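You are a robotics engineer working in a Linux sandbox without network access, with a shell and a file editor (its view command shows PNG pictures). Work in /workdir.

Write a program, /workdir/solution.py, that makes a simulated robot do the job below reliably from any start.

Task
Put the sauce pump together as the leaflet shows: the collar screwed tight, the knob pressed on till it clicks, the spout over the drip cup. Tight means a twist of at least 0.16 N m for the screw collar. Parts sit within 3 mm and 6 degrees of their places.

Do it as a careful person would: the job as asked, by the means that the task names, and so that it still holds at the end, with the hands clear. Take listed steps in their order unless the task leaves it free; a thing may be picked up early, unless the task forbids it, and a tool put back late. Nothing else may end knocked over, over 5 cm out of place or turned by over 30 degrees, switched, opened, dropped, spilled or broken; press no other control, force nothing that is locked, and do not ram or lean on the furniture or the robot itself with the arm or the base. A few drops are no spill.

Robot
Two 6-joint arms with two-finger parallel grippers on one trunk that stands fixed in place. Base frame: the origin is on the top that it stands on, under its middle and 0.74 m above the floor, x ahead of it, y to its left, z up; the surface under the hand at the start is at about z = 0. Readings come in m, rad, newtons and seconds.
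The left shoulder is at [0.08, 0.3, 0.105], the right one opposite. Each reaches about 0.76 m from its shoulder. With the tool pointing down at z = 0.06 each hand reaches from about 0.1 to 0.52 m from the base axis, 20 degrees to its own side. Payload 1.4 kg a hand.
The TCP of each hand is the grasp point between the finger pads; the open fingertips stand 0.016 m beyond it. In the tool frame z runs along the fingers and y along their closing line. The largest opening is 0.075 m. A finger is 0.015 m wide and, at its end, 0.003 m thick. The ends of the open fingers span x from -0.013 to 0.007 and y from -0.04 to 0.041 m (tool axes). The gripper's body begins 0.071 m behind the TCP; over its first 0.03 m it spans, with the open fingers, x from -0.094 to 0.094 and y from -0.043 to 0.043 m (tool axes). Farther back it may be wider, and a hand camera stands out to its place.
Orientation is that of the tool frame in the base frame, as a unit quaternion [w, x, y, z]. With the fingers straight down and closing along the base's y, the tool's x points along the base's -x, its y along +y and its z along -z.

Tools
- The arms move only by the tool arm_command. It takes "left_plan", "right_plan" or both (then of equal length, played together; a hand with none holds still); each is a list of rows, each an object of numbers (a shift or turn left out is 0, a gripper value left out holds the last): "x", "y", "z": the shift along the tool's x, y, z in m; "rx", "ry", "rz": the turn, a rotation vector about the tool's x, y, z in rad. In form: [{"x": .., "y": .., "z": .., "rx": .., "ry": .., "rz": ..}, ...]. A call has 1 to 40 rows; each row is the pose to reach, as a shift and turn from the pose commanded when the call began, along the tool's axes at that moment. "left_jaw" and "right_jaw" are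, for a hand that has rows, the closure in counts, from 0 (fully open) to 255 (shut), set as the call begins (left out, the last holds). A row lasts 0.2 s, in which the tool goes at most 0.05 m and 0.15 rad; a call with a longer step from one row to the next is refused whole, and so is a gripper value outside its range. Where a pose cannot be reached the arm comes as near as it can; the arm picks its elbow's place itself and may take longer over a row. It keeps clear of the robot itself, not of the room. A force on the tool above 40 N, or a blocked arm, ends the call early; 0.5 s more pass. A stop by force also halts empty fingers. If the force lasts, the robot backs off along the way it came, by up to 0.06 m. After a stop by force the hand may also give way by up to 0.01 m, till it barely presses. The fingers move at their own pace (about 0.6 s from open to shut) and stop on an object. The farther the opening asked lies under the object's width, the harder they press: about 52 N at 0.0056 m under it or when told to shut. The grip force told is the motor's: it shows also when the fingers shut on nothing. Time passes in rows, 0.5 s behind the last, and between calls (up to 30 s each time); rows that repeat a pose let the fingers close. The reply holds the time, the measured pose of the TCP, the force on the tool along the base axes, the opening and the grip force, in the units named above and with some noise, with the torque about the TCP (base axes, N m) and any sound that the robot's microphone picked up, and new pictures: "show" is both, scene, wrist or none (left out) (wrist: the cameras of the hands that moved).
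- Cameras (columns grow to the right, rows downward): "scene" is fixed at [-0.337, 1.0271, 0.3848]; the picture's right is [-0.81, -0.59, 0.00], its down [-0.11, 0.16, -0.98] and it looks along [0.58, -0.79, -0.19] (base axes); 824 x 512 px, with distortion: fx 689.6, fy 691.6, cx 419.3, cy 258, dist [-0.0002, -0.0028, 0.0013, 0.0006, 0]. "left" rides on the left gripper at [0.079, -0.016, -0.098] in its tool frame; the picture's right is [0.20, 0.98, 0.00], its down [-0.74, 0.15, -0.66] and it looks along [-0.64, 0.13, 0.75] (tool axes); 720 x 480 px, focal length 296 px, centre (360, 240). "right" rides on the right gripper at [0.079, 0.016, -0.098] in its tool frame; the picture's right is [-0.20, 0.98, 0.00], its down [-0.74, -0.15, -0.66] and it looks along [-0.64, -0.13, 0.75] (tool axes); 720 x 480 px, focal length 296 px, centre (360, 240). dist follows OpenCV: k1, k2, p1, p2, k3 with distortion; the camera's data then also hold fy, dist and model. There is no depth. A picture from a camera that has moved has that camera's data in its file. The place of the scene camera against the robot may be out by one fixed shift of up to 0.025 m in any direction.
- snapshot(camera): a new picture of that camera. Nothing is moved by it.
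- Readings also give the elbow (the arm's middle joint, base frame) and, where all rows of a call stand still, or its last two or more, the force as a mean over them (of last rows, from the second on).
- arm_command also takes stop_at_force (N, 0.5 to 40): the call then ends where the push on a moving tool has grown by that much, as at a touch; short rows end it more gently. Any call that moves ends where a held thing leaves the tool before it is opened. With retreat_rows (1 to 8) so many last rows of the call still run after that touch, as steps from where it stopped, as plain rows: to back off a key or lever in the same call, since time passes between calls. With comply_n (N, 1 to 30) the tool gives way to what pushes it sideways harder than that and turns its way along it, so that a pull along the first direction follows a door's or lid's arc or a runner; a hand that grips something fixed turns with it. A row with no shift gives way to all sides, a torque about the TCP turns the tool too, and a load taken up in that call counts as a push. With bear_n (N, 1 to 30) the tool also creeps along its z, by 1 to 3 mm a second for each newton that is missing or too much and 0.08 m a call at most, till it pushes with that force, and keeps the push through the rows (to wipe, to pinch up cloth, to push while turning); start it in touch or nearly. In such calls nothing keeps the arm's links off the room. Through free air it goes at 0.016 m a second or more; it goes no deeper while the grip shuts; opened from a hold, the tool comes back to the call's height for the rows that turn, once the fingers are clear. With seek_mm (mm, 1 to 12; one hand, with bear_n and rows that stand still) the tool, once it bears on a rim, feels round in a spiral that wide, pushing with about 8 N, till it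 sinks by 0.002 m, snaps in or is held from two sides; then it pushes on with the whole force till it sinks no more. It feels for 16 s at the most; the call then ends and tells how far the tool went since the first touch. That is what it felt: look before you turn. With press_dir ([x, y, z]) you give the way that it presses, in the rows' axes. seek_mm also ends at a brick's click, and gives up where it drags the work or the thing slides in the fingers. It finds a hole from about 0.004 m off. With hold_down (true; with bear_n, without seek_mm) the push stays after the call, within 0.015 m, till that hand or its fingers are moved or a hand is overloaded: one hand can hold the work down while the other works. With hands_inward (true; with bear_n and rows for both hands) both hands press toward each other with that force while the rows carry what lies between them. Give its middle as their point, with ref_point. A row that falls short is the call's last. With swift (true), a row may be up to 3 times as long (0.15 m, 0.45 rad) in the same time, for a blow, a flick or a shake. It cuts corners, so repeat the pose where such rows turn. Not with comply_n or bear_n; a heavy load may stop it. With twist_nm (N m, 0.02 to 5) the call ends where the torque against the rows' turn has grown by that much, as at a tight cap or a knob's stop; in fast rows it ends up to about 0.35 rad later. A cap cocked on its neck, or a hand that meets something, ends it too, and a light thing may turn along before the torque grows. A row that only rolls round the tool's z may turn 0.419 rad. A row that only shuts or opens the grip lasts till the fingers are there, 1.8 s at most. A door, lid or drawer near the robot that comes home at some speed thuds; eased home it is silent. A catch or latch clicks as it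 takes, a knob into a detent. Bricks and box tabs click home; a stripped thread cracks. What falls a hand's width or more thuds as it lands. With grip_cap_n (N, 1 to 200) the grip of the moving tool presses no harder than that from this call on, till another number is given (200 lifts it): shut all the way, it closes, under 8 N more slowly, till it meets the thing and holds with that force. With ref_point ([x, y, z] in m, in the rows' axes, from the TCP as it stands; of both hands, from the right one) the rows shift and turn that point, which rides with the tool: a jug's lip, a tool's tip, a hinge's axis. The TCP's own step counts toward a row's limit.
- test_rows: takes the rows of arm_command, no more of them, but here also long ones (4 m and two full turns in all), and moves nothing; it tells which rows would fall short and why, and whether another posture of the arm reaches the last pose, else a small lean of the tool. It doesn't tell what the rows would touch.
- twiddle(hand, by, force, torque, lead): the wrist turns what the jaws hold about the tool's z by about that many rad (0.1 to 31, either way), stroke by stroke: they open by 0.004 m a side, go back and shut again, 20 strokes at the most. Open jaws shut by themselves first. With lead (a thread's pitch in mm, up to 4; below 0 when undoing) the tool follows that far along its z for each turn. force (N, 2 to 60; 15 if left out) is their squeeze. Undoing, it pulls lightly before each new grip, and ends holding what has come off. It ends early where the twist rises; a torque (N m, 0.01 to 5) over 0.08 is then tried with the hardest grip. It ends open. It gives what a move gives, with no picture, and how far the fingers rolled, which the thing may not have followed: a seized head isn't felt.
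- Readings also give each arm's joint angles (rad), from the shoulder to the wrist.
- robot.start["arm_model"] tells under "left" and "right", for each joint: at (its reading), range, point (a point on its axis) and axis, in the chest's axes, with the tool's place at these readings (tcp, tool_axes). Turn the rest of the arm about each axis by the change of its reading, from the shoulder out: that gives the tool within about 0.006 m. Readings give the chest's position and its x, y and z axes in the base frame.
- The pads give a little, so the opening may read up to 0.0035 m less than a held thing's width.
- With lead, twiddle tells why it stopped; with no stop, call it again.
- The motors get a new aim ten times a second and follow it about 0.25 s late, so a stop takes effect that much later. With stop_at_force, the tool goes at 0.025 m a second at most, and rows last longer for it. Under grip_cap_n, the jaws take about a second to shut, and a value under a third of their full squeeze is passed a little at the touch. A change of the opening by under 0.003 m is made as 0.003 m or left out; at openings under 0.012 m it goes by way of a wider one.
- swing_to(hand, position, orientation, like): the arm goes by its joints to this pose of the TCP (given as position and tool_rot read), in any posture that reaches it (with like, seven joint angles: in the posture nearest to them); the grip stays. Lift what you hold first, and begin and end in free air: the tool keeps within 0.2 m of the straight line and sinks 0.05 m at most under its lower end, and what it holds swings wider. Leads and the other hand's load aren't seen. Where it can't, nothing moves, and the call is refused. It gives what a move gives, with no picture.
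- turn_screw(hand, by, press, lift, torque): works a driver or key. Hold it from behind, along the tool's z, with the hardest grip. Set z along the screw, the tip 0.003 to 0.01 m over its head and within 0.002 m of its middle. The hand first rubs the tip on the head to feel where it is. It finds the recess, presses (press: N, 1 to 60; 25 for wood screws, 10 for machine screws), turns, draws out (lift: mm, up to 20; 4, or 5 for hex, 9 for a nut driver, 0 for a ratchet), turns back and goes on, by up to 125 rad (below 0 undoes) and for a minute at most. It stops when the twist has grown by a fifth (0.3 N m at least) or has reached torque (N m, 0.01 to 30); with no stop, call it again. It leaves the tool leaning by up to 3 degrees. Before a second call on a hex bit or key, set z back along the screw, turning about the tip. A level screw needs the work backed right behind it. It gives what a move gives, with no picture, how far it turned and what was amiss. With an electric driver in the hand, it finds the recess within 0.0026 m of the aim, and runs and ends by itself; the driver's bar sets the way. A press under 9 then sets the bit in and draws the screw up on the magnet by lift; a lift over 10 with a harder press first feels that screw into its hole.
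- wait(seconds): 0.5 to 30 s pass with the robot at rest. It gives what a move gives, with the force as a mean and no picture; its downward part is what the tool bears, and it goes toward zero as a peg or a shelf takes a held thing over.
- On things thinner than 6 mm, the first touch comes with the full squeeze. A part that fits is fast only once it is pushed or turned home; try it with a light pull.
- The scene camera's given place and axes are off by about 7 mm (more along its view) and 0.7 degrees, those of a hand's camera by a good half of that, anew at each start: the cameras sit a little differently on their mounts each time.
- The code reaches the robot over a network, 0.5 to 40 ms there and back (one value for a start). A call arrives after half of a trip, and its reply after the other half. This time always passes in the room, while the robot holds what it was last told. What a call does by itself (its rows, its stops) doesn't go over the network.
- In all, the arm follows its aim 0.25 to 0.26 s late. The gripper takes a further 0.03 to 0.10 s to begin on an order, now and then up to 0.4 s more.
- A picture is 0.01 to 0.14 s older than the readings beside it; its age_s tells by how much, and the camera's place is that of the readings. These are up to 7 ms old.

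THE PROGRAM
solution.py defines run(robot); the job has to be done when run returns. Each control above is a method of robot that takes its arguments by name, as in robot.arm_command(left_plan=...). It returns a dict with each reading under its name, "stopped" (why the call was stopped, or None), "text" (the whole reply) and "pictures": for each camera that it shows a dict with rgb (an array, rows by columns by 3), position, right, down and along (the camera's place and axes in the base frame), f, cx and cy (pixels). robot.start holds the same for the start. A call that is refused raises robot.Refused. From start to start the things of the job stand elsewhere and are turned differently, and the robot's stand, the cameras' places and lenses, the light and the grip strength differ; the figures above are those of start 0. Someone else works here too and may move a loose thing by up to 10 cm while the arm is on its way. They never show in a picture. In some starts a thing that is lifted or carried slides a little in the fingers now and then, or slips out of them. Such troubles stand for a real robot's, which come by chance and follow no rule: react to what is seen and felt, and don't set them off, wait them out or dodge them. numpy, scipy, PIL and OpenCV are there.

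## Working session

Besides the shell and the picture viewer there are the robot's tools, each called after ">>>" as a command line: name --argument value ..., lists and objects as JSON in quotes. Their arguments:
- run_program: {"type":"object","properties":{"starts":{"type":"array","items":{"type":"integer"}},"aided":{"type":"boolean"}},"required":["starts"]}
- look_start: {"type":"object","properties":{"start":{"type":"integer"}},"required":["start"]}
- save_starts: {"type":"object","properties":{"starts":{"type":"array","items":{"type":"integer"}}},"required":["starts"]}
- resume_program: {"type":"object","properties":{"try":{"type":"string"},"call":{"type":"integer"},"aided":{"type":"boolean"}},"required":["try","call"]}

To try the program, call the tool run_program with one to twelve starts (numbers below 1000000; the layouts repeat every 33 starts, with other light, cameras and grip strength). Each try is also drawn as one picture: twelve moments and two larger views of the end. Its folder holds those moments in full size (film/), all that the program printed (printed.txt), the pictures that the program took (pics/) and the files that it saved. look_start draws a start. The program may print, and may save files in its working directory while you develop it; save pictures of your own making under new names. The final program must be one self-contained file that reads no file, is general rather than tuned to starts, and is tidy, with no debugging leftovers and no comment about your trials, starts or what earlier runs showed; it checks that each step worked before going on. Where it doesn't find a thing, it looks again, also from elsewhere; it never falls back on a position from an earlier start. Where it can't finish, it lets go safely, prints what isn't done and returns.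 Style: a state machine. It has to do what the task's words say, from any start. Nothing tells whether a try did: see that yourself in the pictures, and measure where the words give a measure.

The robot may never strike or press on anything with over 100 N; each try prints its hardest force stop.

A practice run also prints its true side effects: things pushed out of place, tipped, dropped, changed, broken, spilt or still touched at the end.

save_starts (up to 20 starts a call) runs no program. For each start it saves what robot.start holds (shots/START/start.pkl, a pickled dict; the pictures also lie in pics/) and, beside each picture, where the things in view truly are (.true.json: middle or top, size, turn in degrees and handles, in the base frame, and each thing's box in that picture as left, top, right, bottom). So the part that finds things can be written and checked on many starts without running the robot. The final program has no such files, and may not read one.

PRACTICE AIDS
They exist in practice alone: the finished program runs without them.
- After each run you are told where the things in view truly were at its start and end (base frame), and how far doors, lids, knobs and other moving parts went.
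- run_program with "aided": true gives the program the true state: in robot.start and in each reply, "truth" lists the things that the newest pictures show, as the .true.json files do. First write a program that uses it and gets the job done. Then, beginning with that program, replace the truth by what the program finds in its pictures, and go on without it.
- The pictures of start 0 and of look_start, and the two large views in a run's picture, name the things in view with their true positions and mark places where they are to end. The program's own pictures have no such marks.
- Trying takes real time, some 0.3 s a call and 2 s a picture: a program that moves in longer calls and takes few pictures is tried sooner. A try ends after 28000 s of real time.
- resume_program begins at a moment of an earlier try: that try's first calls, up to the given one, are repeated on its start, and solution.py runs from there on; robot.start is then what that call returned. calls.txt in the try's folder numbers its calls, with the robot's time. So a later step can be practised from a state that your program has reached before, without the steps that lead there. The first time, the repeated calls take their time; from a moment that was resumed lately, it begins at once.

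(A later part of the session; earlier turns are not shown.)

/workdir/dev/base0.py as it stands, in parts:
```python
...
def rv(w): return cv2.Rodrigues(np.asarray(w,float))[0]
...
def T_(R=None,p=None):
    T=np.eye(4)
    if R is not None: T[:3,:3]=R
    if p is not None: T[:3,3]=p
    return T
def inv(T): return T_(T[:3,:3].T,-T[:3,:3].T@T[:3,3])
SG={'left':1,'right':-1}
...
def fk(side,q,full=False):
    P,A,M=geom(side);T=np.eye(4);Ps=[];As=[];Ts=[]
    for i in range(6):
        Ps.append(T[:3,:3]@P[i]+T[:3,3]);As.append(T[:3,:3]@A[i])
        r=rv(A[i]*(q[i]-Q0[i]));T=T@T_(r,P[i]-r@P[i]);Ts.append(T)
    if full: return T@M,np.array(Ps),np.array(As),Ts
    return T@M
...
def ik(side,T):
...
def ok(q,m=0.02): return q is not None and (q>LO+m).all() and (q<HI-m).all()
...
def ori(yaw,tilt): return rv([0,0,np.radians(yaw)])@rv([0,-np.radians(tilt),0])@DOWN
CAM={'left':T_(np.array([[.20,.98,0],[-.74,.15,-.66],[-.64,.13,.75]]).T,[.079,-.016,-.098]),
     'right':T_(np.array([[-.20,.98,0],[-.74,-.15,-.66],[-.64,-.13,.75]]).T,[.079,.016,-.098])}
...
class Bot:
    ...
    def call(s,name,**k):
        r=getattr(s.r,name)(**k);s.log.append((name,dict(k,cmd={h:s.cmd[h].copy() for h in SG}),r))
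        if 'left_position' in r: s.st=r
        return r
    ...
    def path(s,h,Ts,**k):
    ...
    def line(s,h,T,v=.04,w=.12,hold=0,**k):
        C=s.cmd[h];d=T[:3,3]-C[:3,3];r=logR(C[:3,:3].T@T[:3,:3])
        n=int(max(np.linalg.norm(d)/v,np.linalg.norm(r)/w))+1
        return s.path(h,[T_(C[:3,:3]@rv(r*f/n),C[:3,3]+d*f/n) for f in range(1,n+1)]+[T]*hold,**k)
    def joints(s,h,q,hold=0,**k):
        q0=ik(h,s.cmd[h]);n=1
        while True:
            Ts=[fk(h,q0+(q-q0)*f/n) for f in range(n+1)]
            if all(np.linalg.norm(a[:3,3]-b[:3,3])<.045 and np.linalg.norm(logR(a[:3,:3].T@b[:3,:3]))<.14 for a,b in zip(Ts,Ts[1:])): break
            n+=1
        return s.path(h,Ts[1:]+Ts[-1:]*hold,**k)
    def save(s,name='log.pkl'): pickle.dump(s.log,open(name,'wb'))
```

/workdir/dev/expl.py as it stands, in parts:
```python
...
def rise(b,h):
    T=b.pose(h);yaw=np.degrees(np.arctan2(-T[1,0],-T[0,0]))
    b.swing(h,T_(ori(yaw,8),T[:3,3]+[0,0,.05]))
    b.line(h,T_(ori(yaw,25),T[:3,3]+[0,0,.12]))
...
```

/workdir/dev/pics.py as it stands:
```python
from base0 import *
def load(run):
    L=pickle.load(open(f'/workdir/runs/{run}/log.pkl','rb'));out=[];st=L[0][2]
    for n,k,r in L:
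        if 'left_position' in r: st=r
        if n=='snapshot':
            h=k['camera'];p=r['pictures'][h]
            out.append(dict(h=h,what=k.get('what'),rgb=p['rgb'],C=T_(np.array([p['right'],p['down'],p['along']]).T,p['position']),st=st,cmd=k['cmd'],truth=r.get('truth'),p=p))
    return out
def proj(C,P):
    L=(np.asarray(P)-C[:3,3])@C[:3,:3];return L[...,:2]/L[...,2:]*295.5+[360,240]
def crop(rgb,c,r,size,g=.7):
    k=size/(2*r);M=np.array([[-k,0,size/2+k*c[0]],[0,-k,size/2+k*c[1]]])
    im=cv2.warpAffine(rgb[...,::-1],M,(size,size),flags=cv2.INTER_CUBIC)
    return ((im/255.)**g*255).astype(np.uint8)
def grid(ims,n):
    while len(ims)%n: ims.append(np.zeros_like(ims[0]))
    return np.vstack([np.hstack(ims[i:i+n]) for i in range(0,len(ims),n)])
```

View /tmp/v/a.jpg

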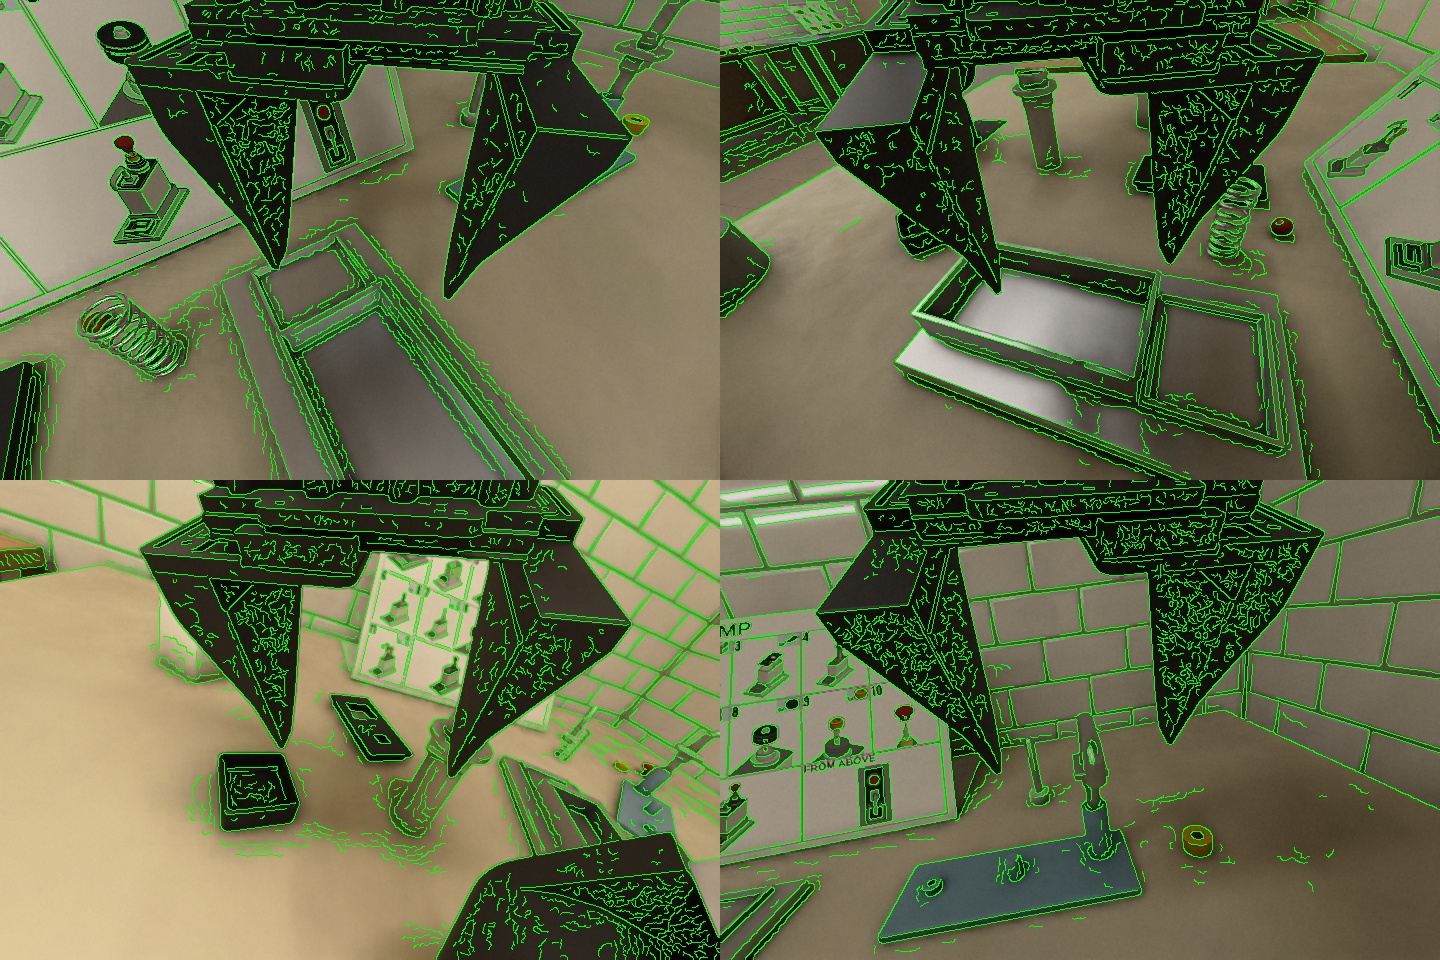

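```bash
cd /workdir; cat > solution.py <<'E'
import sys;sys.path.insert(0,'/workdir/dev')
from expl import *
def pol(h,az,r,z,tilt,roll=0,side=0):
    s=SG[h];a=np.radians(az*s)
    R=ori(az*s,tilt)@rv([np.radians(side*s),0,0])@rv([0,0,np.radians(roll*s)])
    return T_(R,[.06+r*np.cos(a),.3*s+r*np.sin(a),z])
def run(robot):
    b=Bot(robot);things=robot.start['truth']
    for h in SG: rise(b,h)
    for h in SG: b.joints(h,ik(h,pol(h,0,.25,.27,28)));b.joints(h,ik(h,pol(h,60,.25,.27,28)))
    def snap(h,what):
        b.call('snapshot',camera=h);b.log[-1][1]['what']=what
    for h in SG:
        for az in (60,35,10,-15,-40,-65,-90):
            b.joints(h,ik(h,pol(h,az,.25,.27,28)),hold=3);snap(h,'fwd')
        for az in (-95,-70,-45,-20,5,30,55):
            b.joints(h,ik(h,pol(h,az,.22,.225,18,-80)),hold=3);snap(h,'roll')
        b.joints(h,ik(h,pol(h,60,.25,.27,28)))
    for h in SG:
        o='left' if h=='right' else 'right'
        b.joints(h,ik(h,pol(h,40,.25,.21,14)),hold=3)
        for j in (0,85,170,255,0):
            b.line(h,b.cmd[h],hold=6,**{h+'_jaw':j});snap(h,'jaw')
        b.joints(h,ik(h,pol(h,60,.25,.27,28)))
    # mutual views of the left hand
    b.joints('left',ik('left',pol('left',0,.25,.27,28)));b.joints('right',ik('right',pol('right',0,.25,.27,28)))
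    b.joints('left',ik('left',pol('left',-50,.27,.29,35)))
    V=pol('right',-62,.2,.31,50)
    print(ik('right',V));b.joints('right',ik('right',V),hold=3)
    for args in ((-50,.27,.29,35,0),(-50,.27,.29,35,60),(-50,.27,.29,35,-60),(-40,.27,.29,35,-105),(-45,.27,.29,35,105),(-45,.29,.3,60,0),(-45,.29,.3,60,-90)):
        q=ik('left',pol('left',*args));print(args,q)
        if ok(q): b.joints('left',q,hold=4);snap('right','hand')
    b.save()
E
cd dev; python3 - <<'E'
import sys;sys.path.insert(0,'/workdir')
from solution import *
for a in ((0,.25,.27,28),(0,.22,.225,18,-80),(40,.25,.21,14)):
    T=pol('left',*a);print(ik('left',T),ok(ik('left',T)),(T@CAM['left'])[:3].ravel())
E
```

```text
[-0.     -0.2066  1.4318  1.4277  1.5708 -0.    ] True [-0.1761  0.3433  0.9226  0.1942  0.9799  0.1502  0.1312  0.284  -0.0935  0.9271 -0.3629  0.3194]
[-0.2416 -0.3528  1.7416  1.4472  1.4968  1.1661] True [-0.9508 -0.2219  0.2164  0.2517 -0.0262  0.7533  0.6572  0.2194 -0.3088  0.6192 -0.722   0.3188]
[-0.6981 -0.0859  1.5499  1.4333  1.5708 -0.    ] True [-0.7781  0.3305  0.5342  0.1849  0.6263  0.4734  0.6194  0.3839 -0.0481  0.8165 -0.5753  0.286 ]
```

>>> run_program --starts '[10,0,3]' --aided true

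```text
start 10: the program ran to its end; ended at 138 s after 108 calls; force stops 0; side effects: none; picture: runs/008_start10/film.png
truly, at the start (base frame, m): pump base middle [0.342, 0.039, 0.019], turned 88.0 degrees; sauce jar middle [0.378, 0.386, 0.05], turned -114.0 degrees; drip cup middle [0.166, 0.113, 0.01], turned -132.0 degrees; pump lid middle [0.399, 0.233, 0.007], turned -94.0 degrees; pump barrel middle [0.225, 0.257, 0.052], turned 118.0 degrees; valve ball middle [0.464, 0.165, 0.008], turned 14.0 degrees; pump spring middle [0.42, 0.135, 0.031], turned -14.0 degrees; pump plunger middle [0.519, -0.239, 0.043], turned 122.0 degrees; portion ring middle [0.398, -0.38, 0.007], turned -154.0 degrees; pump spout middle [0.38, -0.292, 0.077], turned -94.0 degrees; screw collar middle [0.135, -0.235, 0.009], turned -93.0 degrees; pump knob middle [0.178, -0.098, 0.014], turned -76.0 degrees; drying holder middle [0.401, -0.218, 0.029], turned -92.0 degrees; leaflet middle [0.602, 0.073, 0.133], turned -89.0 degrees
truly, at the end (base frame, m): pump base middle [0.342, 0.039, 0.019], turned 88.0 degrees; sauce jar middle [0.378, 0.386, 0.05], turned -114.0 degrees; drip cup middle [0.166, 0.113, 0.01], turned -132.0 degrees; pump lid middle [0.399, 0.233, 0.007], turned -94.0 degrees; pump barrel middle [0.225, 0.257, 0.052], turned 118.0 degrees; valve ball middle [0.464, 0.165, 0.008], turned 14.0 degrees; pump spring middle [0.42, 0.135, 0.031], turned -14.0 degrees; pump plunger middle [0.519, -0.239, 0.043], turned 122.0 degrees; portion ring middle [0.398, -0.38, 0.007], turned -154.0 degrees; pump spout middle [0.38, -0.292, 0.077], turned -94.0 degrees; screw collar middle [0.135, -0.235, 0.009], turned -93.0 degrees; pump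 knob middle [0.178, -0.098, 0.014], turned -76.0 degrees; leaflet middle [0.602, 0.073, 0.133], turned -89.0 degrees; drying holder middle [0.401, -0.218, 0.029], turned -92.0 degrees
[ 1.0821 -0.6222  1.6462  1.245   1.5708  0.    ]
(-50, 0.27, 0.29, 35, 0) [ 0.8727 -0.2112  1.3905  1.3514  1.5708 -0.    ]
(-50, 0.27, 0.29, 35, 60) [ 1.068  -0.2854  1.5007  1.3244  1.6823 -0.8866]
(-50, 0.27, 0.29, 35, -60) [ 0.6774 -0.2854  1.5007  1.3244  1.4593  0.8866]
(-40, 0.27, 0.29, 35, -105) [ 0.4464 -0.4082  1.6609  1.2931  1.4275  1.625 ]
(-45, 0.27, 0.29, 35, 105) [ 1.0371 -0.4082  1.6609  1.2931  1.7141 -1.625 ]
(-45, 0.29, 0.3, 60, 0) [ 0.7854 -0.5348  1.8222  0.807   1.5708 -0.    ]
(-45, 0.29, 0.3, 60, -90) [ 0.4926 -0.6498  2.0263  0.7368  1.3182  1.4212]

start 0: the program ran to its end; ended at 134 s after 108 calls; force stops 0; side effects: none; picture: runs/008_start0/film.png
truly, at the start (base frame, m): pump base middle [0.373, 0.062, 0.019], turned 89.0 degrees; sauce jar middle [0.244, 0.39, 0.05], turned 114.0 degrees; drip cup middle [0.136, 0.144, 0.01], turned 177.0 degrees; pump lid middle [0.505, 0.354, 0.007], turned -67.0 degrees; pump barrel middle [0.31, 0.194, 0.052], turned -157.0 degrees; valve ball middle [0.466, 0.178, 0.008], turned 24.0 degrees; pump plunger middle [0.289, -0.184, 0.043], turned -37.0 degrees; portion ring middle [0.445, -0.342, 0.007], turned -112.0 degrees; pump spout middle [0.394, -0.232, 0.077], turned -88.0 degrees; screw collar middle [0.257, -0.35, 0.009], turned 33.0 degrees; pump knob middle [0.127, -0.161, 0.014], turned -63.0 degrees; drying holder middle [0.41, -0.156, 0.029], turned -88.0 degrees; leaflet middle [0.607, 0.042, 0.133], turned -90.0 degrees
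truly, at the end (base frame, m): pump base middle [0.373, 0.062, 0.019], turned 89.0 degrees; sauce jar middle [0.244, 0.39, 0.05], turned 114.0 degrees; drip cup middle [0.136, 0.144, 0.01], turned 177.0 degrees; pump lid middle [0.505, 0.354, 0.007], turned -67.0 degrees; pump barrel middle [0.31, 0.194, 0.052], turned -157.0 degrees; valve ball middle [0.466, 0.178, 0.008], turned 24.0 degrees; pump spring middle [0.337, -0.064, 0.011], turned -95.0 degrees; portion ring middle [0.445, -0.342, 0.007], turned -112.0 degrees; pump spout middle [0.394, -0.232, 0.077], turned -88.0 degrees; screw collar middle [0.257, -0.35, 0.009], turned 33.0 degrees; pump knob middle [0.127, -0.161, 0.014], turned -63.0 degrees; leaflet middle [0.607, 0.042, 0.133], turned -90.0 degrees; drying holder middle [0.41, -0.156, 0.029], turned -88.0 degrees
[ 1.0821 -0.6222  1.6462  1.245   1.5708  0.    ]
(-50, 0.27, 0.29, 35, 0) [ 0.8727 -0.2112  1.3905  1.3514  1.5708 -0.    ]
(-50, 0.27, 0.29, 35, 60) [ 1.068  -0.2854  1.5007  1.3244  1.6823 -0.8866]
(-50, 0.27, 0.29, 35, -60) [ 0.6774 -0.2854  1.5007  1.3244  1.4593  0.8866]
(-40, 0.27, 0.29, 35, -105) [ 0.4464 -0.4082  1.6609  1.2931  1.4275  1.625 ]
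(-45, 0.27, 0.29, 35, 105) [ 1.0371 -0.4082  1.6609  1.2931  1.7141 -1.625 ]
(-45, 0.29, 0.3, 60, 0) [ 0.7854 -0.5348  1.8222  0.807   1.5708 -0.    ]
(-45, 0.29, 0.3, 60, -90) [ 0.4926 -0.6498  2.0263  0.7368  1.3182  1.4212]

start 3: the program ran to its end; ended at 137 s after 108 calls; force stops 0; side effects: none; picture: runs/008_start3/film.png
truly, at the start (base frame, m): pump base middle [0.335, 0.111, 0.019], turned -83.0 degrees; sauce jar middle [0.367, 0.55, 0.05], turned -100.0 degrees; drip cup middle [0.222, 0.369, 0.01], turned -110.0 degrees; pump lid middle [0.343, 0.36, 0.007], turned 5.0 degrees; pump barrel middle [0.105, 0.451, 0.052], turned -161.0 degrees; valve ball middle [0.467, 0.011, 0.008], turned 36.0 degrees; pump spring middle [0.268, -0.196, 0.031], turned 54.0 degrees; pump plunger middle [0.3, -0.051, 0.043], turned -165.0 degrees; portion ring middle [0.119, 0.168, 0.007], turned 18.0 degrees; pump spout middle [0.375, -0.151, 0.077], turned -86.0 degrees; screw collar middle [0.164, -0.11, 0.009], turned 139.0 degrees; pump knob middle [0.435, -0.255, 0.014], turned -2.0 degrees; drying holder middle [0.388, -0.075, 0.029], turned -86.0 degrees; leaflet middle [0.6, 0.126, 0.133], turned -91.0 degrees
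truly, at the end (base frame, m): pump base middle [0.335, 0.111, 0.019], turned -83.0 degrees; sauce jar middle [0.367, 0.55, 0.05], turned -100.0 degrees; drip cup middle [0.222, 0.369, 0.01], turned -110.0 degrees; pump lid middle [0.343, 0.36, 0.007], turned 5.0 degrees; pump barrel middle [0.105, 0.451, 0.052], turned -161.0 degrees; valve ball middle [0.467, 0.011, 0.008], turned 36.0 degrees; pump spring middle [0.268, -0.196, 0.031], turned 54.0 degrees; pump plunger middle [0.3, -0.051, 0.043], turned -165.0 degrees; portion ring middle [0.119, 0.168, 0.007], turned 18.0 degrees; pump spout middle [0.375, -0.151, 0.077], turned -86.0 degrees; screw collar middle [0.164, -0.11, 0.009], turned 139.0 degrees; pump knob middle [0.435, -0.255, 0.014], turned -2.0 degrees; drying holder middle [0.388, -0.075, 0.029], turned -86.0 degrees; leaflet middle [0.6, 0.126, 0.133], turned -91.0 degrees
[ 1.0821 -0.6222  1.6462  1.245   1.5708  0.    ]
(-50, 0.27, 0.29, 35, 0) [ 0.8727 -0.2112  1.3905  1.3514  1.5708 -0.    ]
(-50, 0.27, 0.29, 35, 60) [ 1.068  -0.2854  1.5007  1.3244  1.6823 -0.8866]
(-50, 0.27, 0.29, 35, -60) [ 0.6774 -0.2854  1.5007  1.3244  1.4593  0.8866]
(-40, 0.27, 0.29, 35, -105) [ 0.4464 -0.4082  1.6609  1.2931  1.4275  1.625 ]
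(-45, 0.27, 0.29, 35, 105) [ 1.0371 -0.4082  1.6609  1.2931  1.7141 -1.625 ]
(-45, 0.29, 0.3, 60, 0) [ 0.7854 -0.5348  1.8222  0.807   1.5708 -0.    ]
(-45, 0.29, 0.3, 60, -90) [ 0.4926 -0.6498  2.0263  0.7368  1.3182  1.4212]
```

```bash
cd /workdir/dev; python3 - <<'E'
from pics import *
A=load('008_start10')
ims=[cv2.putText(cv2.resize(a['rgb'][::-1,::-1,::-1],(390,260),interpolation=cv2.INTER_AREA),str(i),(5,25),0,.8,(0,255,255),2) for i,a in enumerate(A) if a['what'] in('fwd','roll') and a['h']=='left']
cv2.imwrite('/tmp/v/a.jpg',grid(ims,5))
ims=[crop(a['rgb'],(340,150),130,480,.5) for i,a in enumerate(A) if a['what']=='hand']
cv2.imwrite('/tmp/v/b.jpg',grid(ims,4))
print([a['st'][a['h']+'_opening'] for a in A if a['what']=='jaw'])
E
```

```text
[0.075, 0.0501, 0.0249, 0.0, 0.075, 0.075, 0.0501, 0.0249, 0.0, 0.075]
```

View /tmp/v/a.jpg

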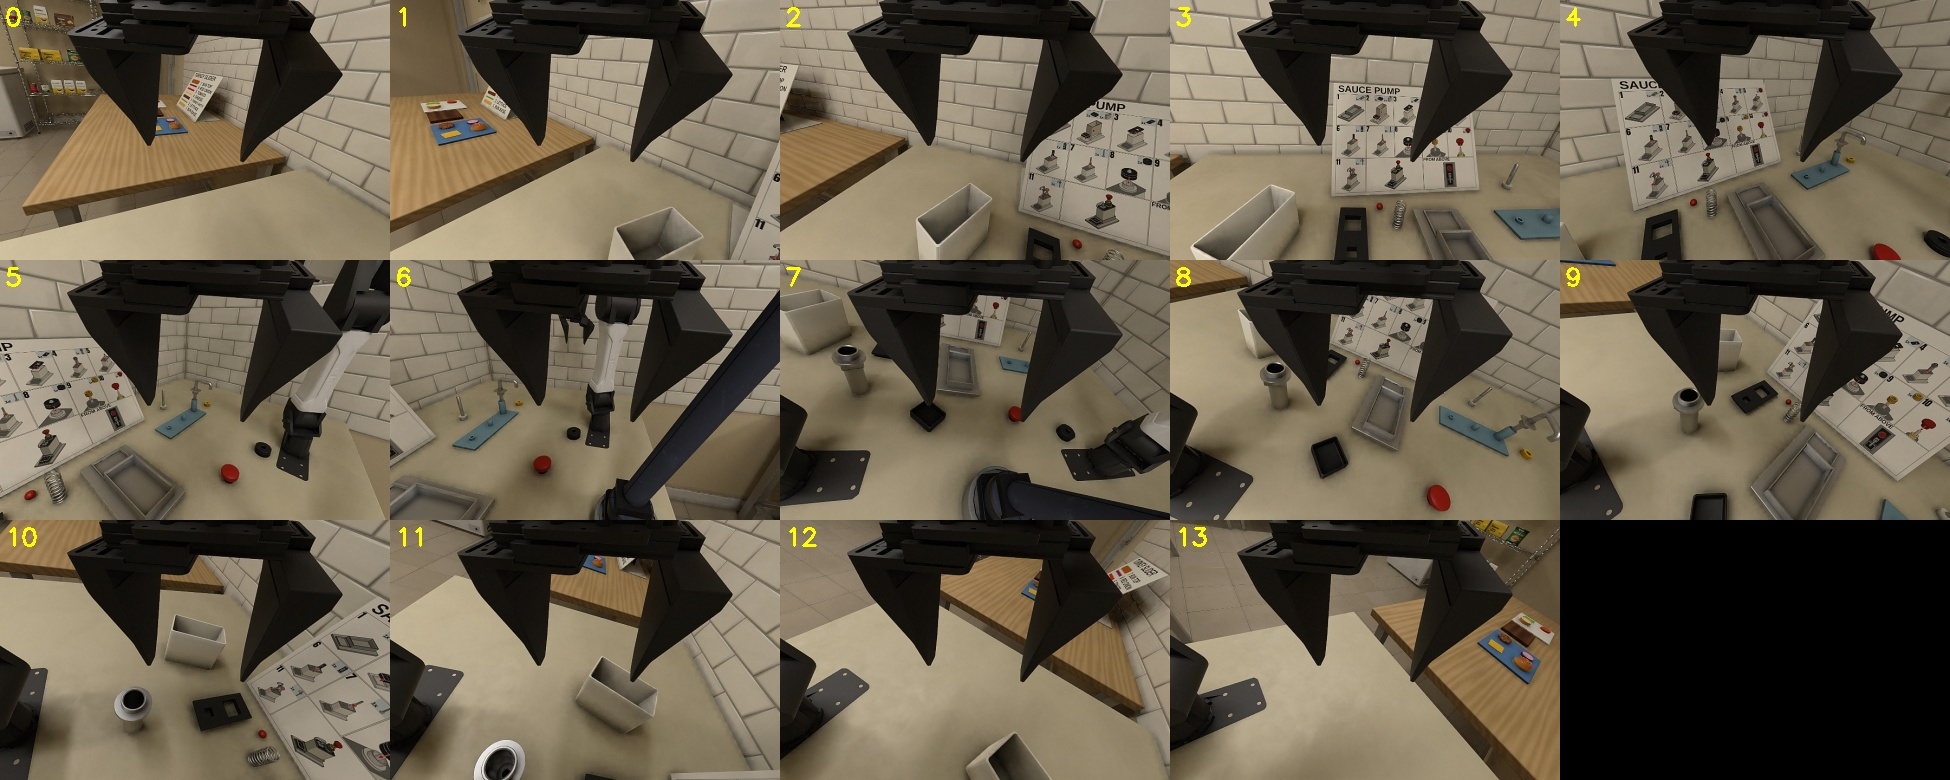

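View /tmp/v/b.jpg

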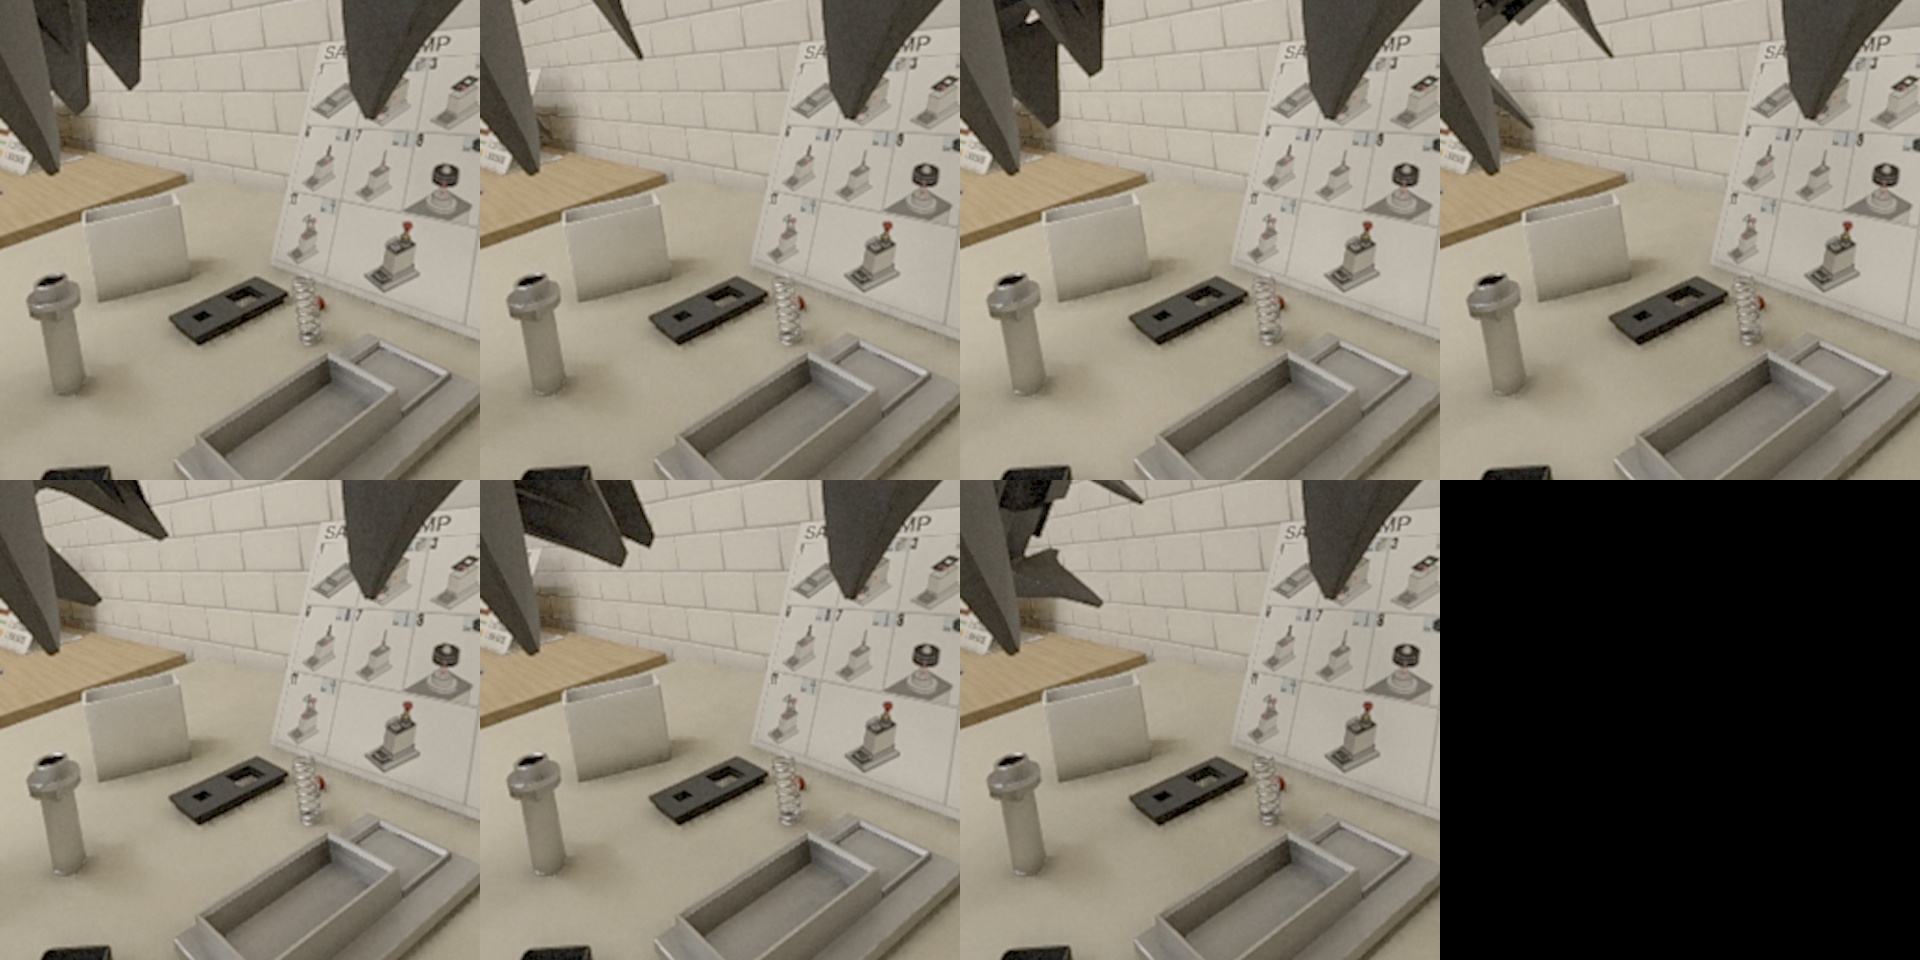

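```bash
cd /workdir/dev; cat > ba0.py <<'E'
from pics import *
from scipy.optimize import least_squares
import sys
def handmask(A,h):
    m=np.max([cv2.GaussianBlur(a['rgb'],(0,0),1).max(2) for a in A if a['h']==h and a['st'][h+'_opening']>.07],0)
    s=np.std([np.log(cv2.GaussianBlur(a['rgb'],(0,0),1).mean(2)+10) for a in A if a['h']==h and a['st'][h+'_opening']>.07],0)
    med=np.percentile([cv2.GaussianBlur(a['rgb'],(0,0),1).mean(2) for a in A if a['h']==h and a['st'][h+'_opening']>.07],75,axis=0)
    m=(med<.55*np.median(med[:150])).astype(np.uint8);return cv2.dilate(m,np.ones((13,13),np.uint8))
def feats(A):
    sift=cv2.SIFT_create(1200,contrastThreshold=.015);M={h:handmask(A,h) for h in SG}
    for a in A:
        a['q']=ik(a['h'],a['C']@inv(CAM[a['h']]))
        g=cv2.cvtColor(a['rgb'],cv2.COLOR_RGB2GRAY);g=cv2.convertScaleAbs(g,alpha=130/np.median(g[:150]))
        k,d=sift.detectAndCompute(g,1-M[a['h']]);a['uv']=np.array([p.pt for p in k]);a['d']=np.sqrt(d/d.sum(1,keepdims=True))
        r=np.c_[(a['uv']-[360,240])/295.5,np.ones(len(k))];a['ray']=r/np.linalg.norm(r,axis=1,keepdims=True)
def epi(Ca,Cb,ra,rb):
    t=Cb[:3,3]-Ca[:3,3];t/=np.linalg.norm(t);a=ra@Ca[:3,:3].T;b=rb@Cb[:3,:3].T
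    na=np.cross(t,a);nb=np.cross(t,b)
    return (na*b).sum(1)/np.sqrt((na*na).sum(1)+(nb*nb).sum(1)+1e-4)*295
def match(A,Cs,gate):
    out=[]
    for i,a in enumerate(A):
        for j,b in enumerate(A[:i]):
            if Cs[i][:3,2]@Cs[j][:3,2]<.4 or np.linalg.norm(Cs[i][:3,3]-Cs[j][:3,3])<.02: continue
            S=a['d']@b['d'].T;k=S.argmax(1);ii=np.arange(len(k));s1=S[ii,k];mut=S.argmax(0)[k]==ii;S[ii,k]=0;s2=S.max(1)
            g=mut&(1-s1<.6*(1-s2))&(s1>.9);ii=ii[g];k=k[g]
            e=epi(Cs[i],Cs[j],a['ray'][ii],b['ray'][k]);g=np.abs(e)<gate
            if g.sum()>=8: out.append((i,j,ii[g],k[g]))
    return out
def cam(a,th): return fk(a['h'],a['q']+th[:6])@CAM[a['h']]@T_(rv(th[9:12]),th[6:9])
SIG=np.r_[[.03]*6,[.003]*3,[.006]*3]
def calib(A,M,x=None,scales=(8,2,.5)):
    x=np.zeros(24) if x is None else x
    def cams(x): return [cam(a,x[:12] if a['h']=='left' else x[12:]) for a in A]
    def res(x):
        C=cams(x);return np.concatenate([epi(C[i],C[j],A[i]['ray'][a],A[j]['ray'][b]) for i,j,a,b in M])
    S=np.r_[SIG,SIG]
    for s in scales:
        for it in range(5):
            r=res(x);J=np.array([(res(x+1e-5*e)-r)/1e-5 for e in np.eye(24)]).T
            w=1/(1+(r/s)**2)**2/s**2/10;H=(J.T*w)@J+np.diag(S**-2);x=x-np.linalg.solve(H,J.T@(w*r)+x/S**2)
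    return x,cams(x),res(x),np.sqrt(np.diag(np.linalg.inv(H)))
if __name__=='__main__':
  for run in sys.argv[1:]:
    A=[a for a in load(run) if a['what'] in('fwd','roll')]
    t=time.time();feats(A);print(time.time()-t);M=match(A,[a['C'] for a in A],35);print(time.time()-t,len(M),sum(len(m[2]) for m in M))
    x,C,r,sd=calib(A,M);print(time.time()-t,np.percentile(np.abs(r),[25,50,75,90]))
    for k in (0,12): print(np.degrees(x[k:k+6]),x[k+6:k+9]*1e3,np.degrees(x[k+9:k+12]));print('  sd',np.degrees(sd[k:k+6]),sd[k+6:k+9]*1e3,np.degrees(sd[k+9:k+12]))
    pickle.dump(x,open(f'cal_{run}.pkl','wb'))
E
python3 ba0.py 008_start10 008_start0 008_start3
```

```text
2.851881265640259
3.157472610473633 167 5159
7.994769096374512 [ 0.1534  0.4605  5.9823 22.6616]
[ 1.074   0.5006  1.1039  0.5332  0.8466 -2.2105] [0.5928 0.2686 0.5181] [-0.6054 -0.0685  0.0338]
  sd [0.3602 0.3917 1.012  0.7696 0.2201 0.4487] [1.2144 1.9507 2.1738] [0.1194 0.2239 0.2547]
[-0.9746  1.473   1.002   2.4218 -1.3715  0.4884] [ 1.1417  0.4749 -1.4775] [-0.0155  0.3621  0.2972]
  sd [0.2891 0.3685 1.0269 0.7733 0.1433 0.4018] [1.0657 1.911  2.1334] [0.0934 0.2208 0.2519]
2.8173699378967285
3.1945860385894775 183 6583
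8.37364673614502 [ 0.1519  0.4164  4.7277 22.0684]
[-1.139   0.4729  0.8091  1.9888  2.3612  0.1162] [1.5712 1.5816 0.339 ] [-0.2833 -0.1162 -0.1705]
  sd [0.2912 0.338  0.983  0.7502 0.1528 0.4031] [1.0825 1.9043 2.1216] [0.0873 0.2208 0.2511]
[ 1.4783  1.2975  0.4673 -2.7081 -2.2493 -1.2664] [-2.7289  4.8871  6.828 ] [-0.0437  0.1288  0.1699]
  sd [0.3097 0.3633 1.0086 0.7726 0.1943 0.4132] [1.0961 1.9142 2.1287] [0.1011 0.2215 0.2535]
2.8298916816711426
3.4061009883880615 176 6615
8.281529426574707 [ 0.1178  0.3422  3.1986 19.7014]
[-0.1766  1.0207  0.6477 -0.5173  0.9867  0.3915] [4.0415 0.7038 1.6947] [ 0.0111  0.0264 -0.1542]
  sd [0.2992 0.3492 1.003  0.7657 0.198  0.4092] [1.0703 1.9075 2.1253] [0.1059 0.2214 0.2539]
[ 0.1941  0.2319  0.0655 -0.4142  1.2304  1.5353] [-0.4255  0.8905  1.0803] [-0.4527  0.0654  0.1584]
  sd [0.2643 0.3476 1.0007 0.7594 0.1619 0.3982] [1.035  1.9285 2.1367] [0.0904 0.2203 0.2502]
```

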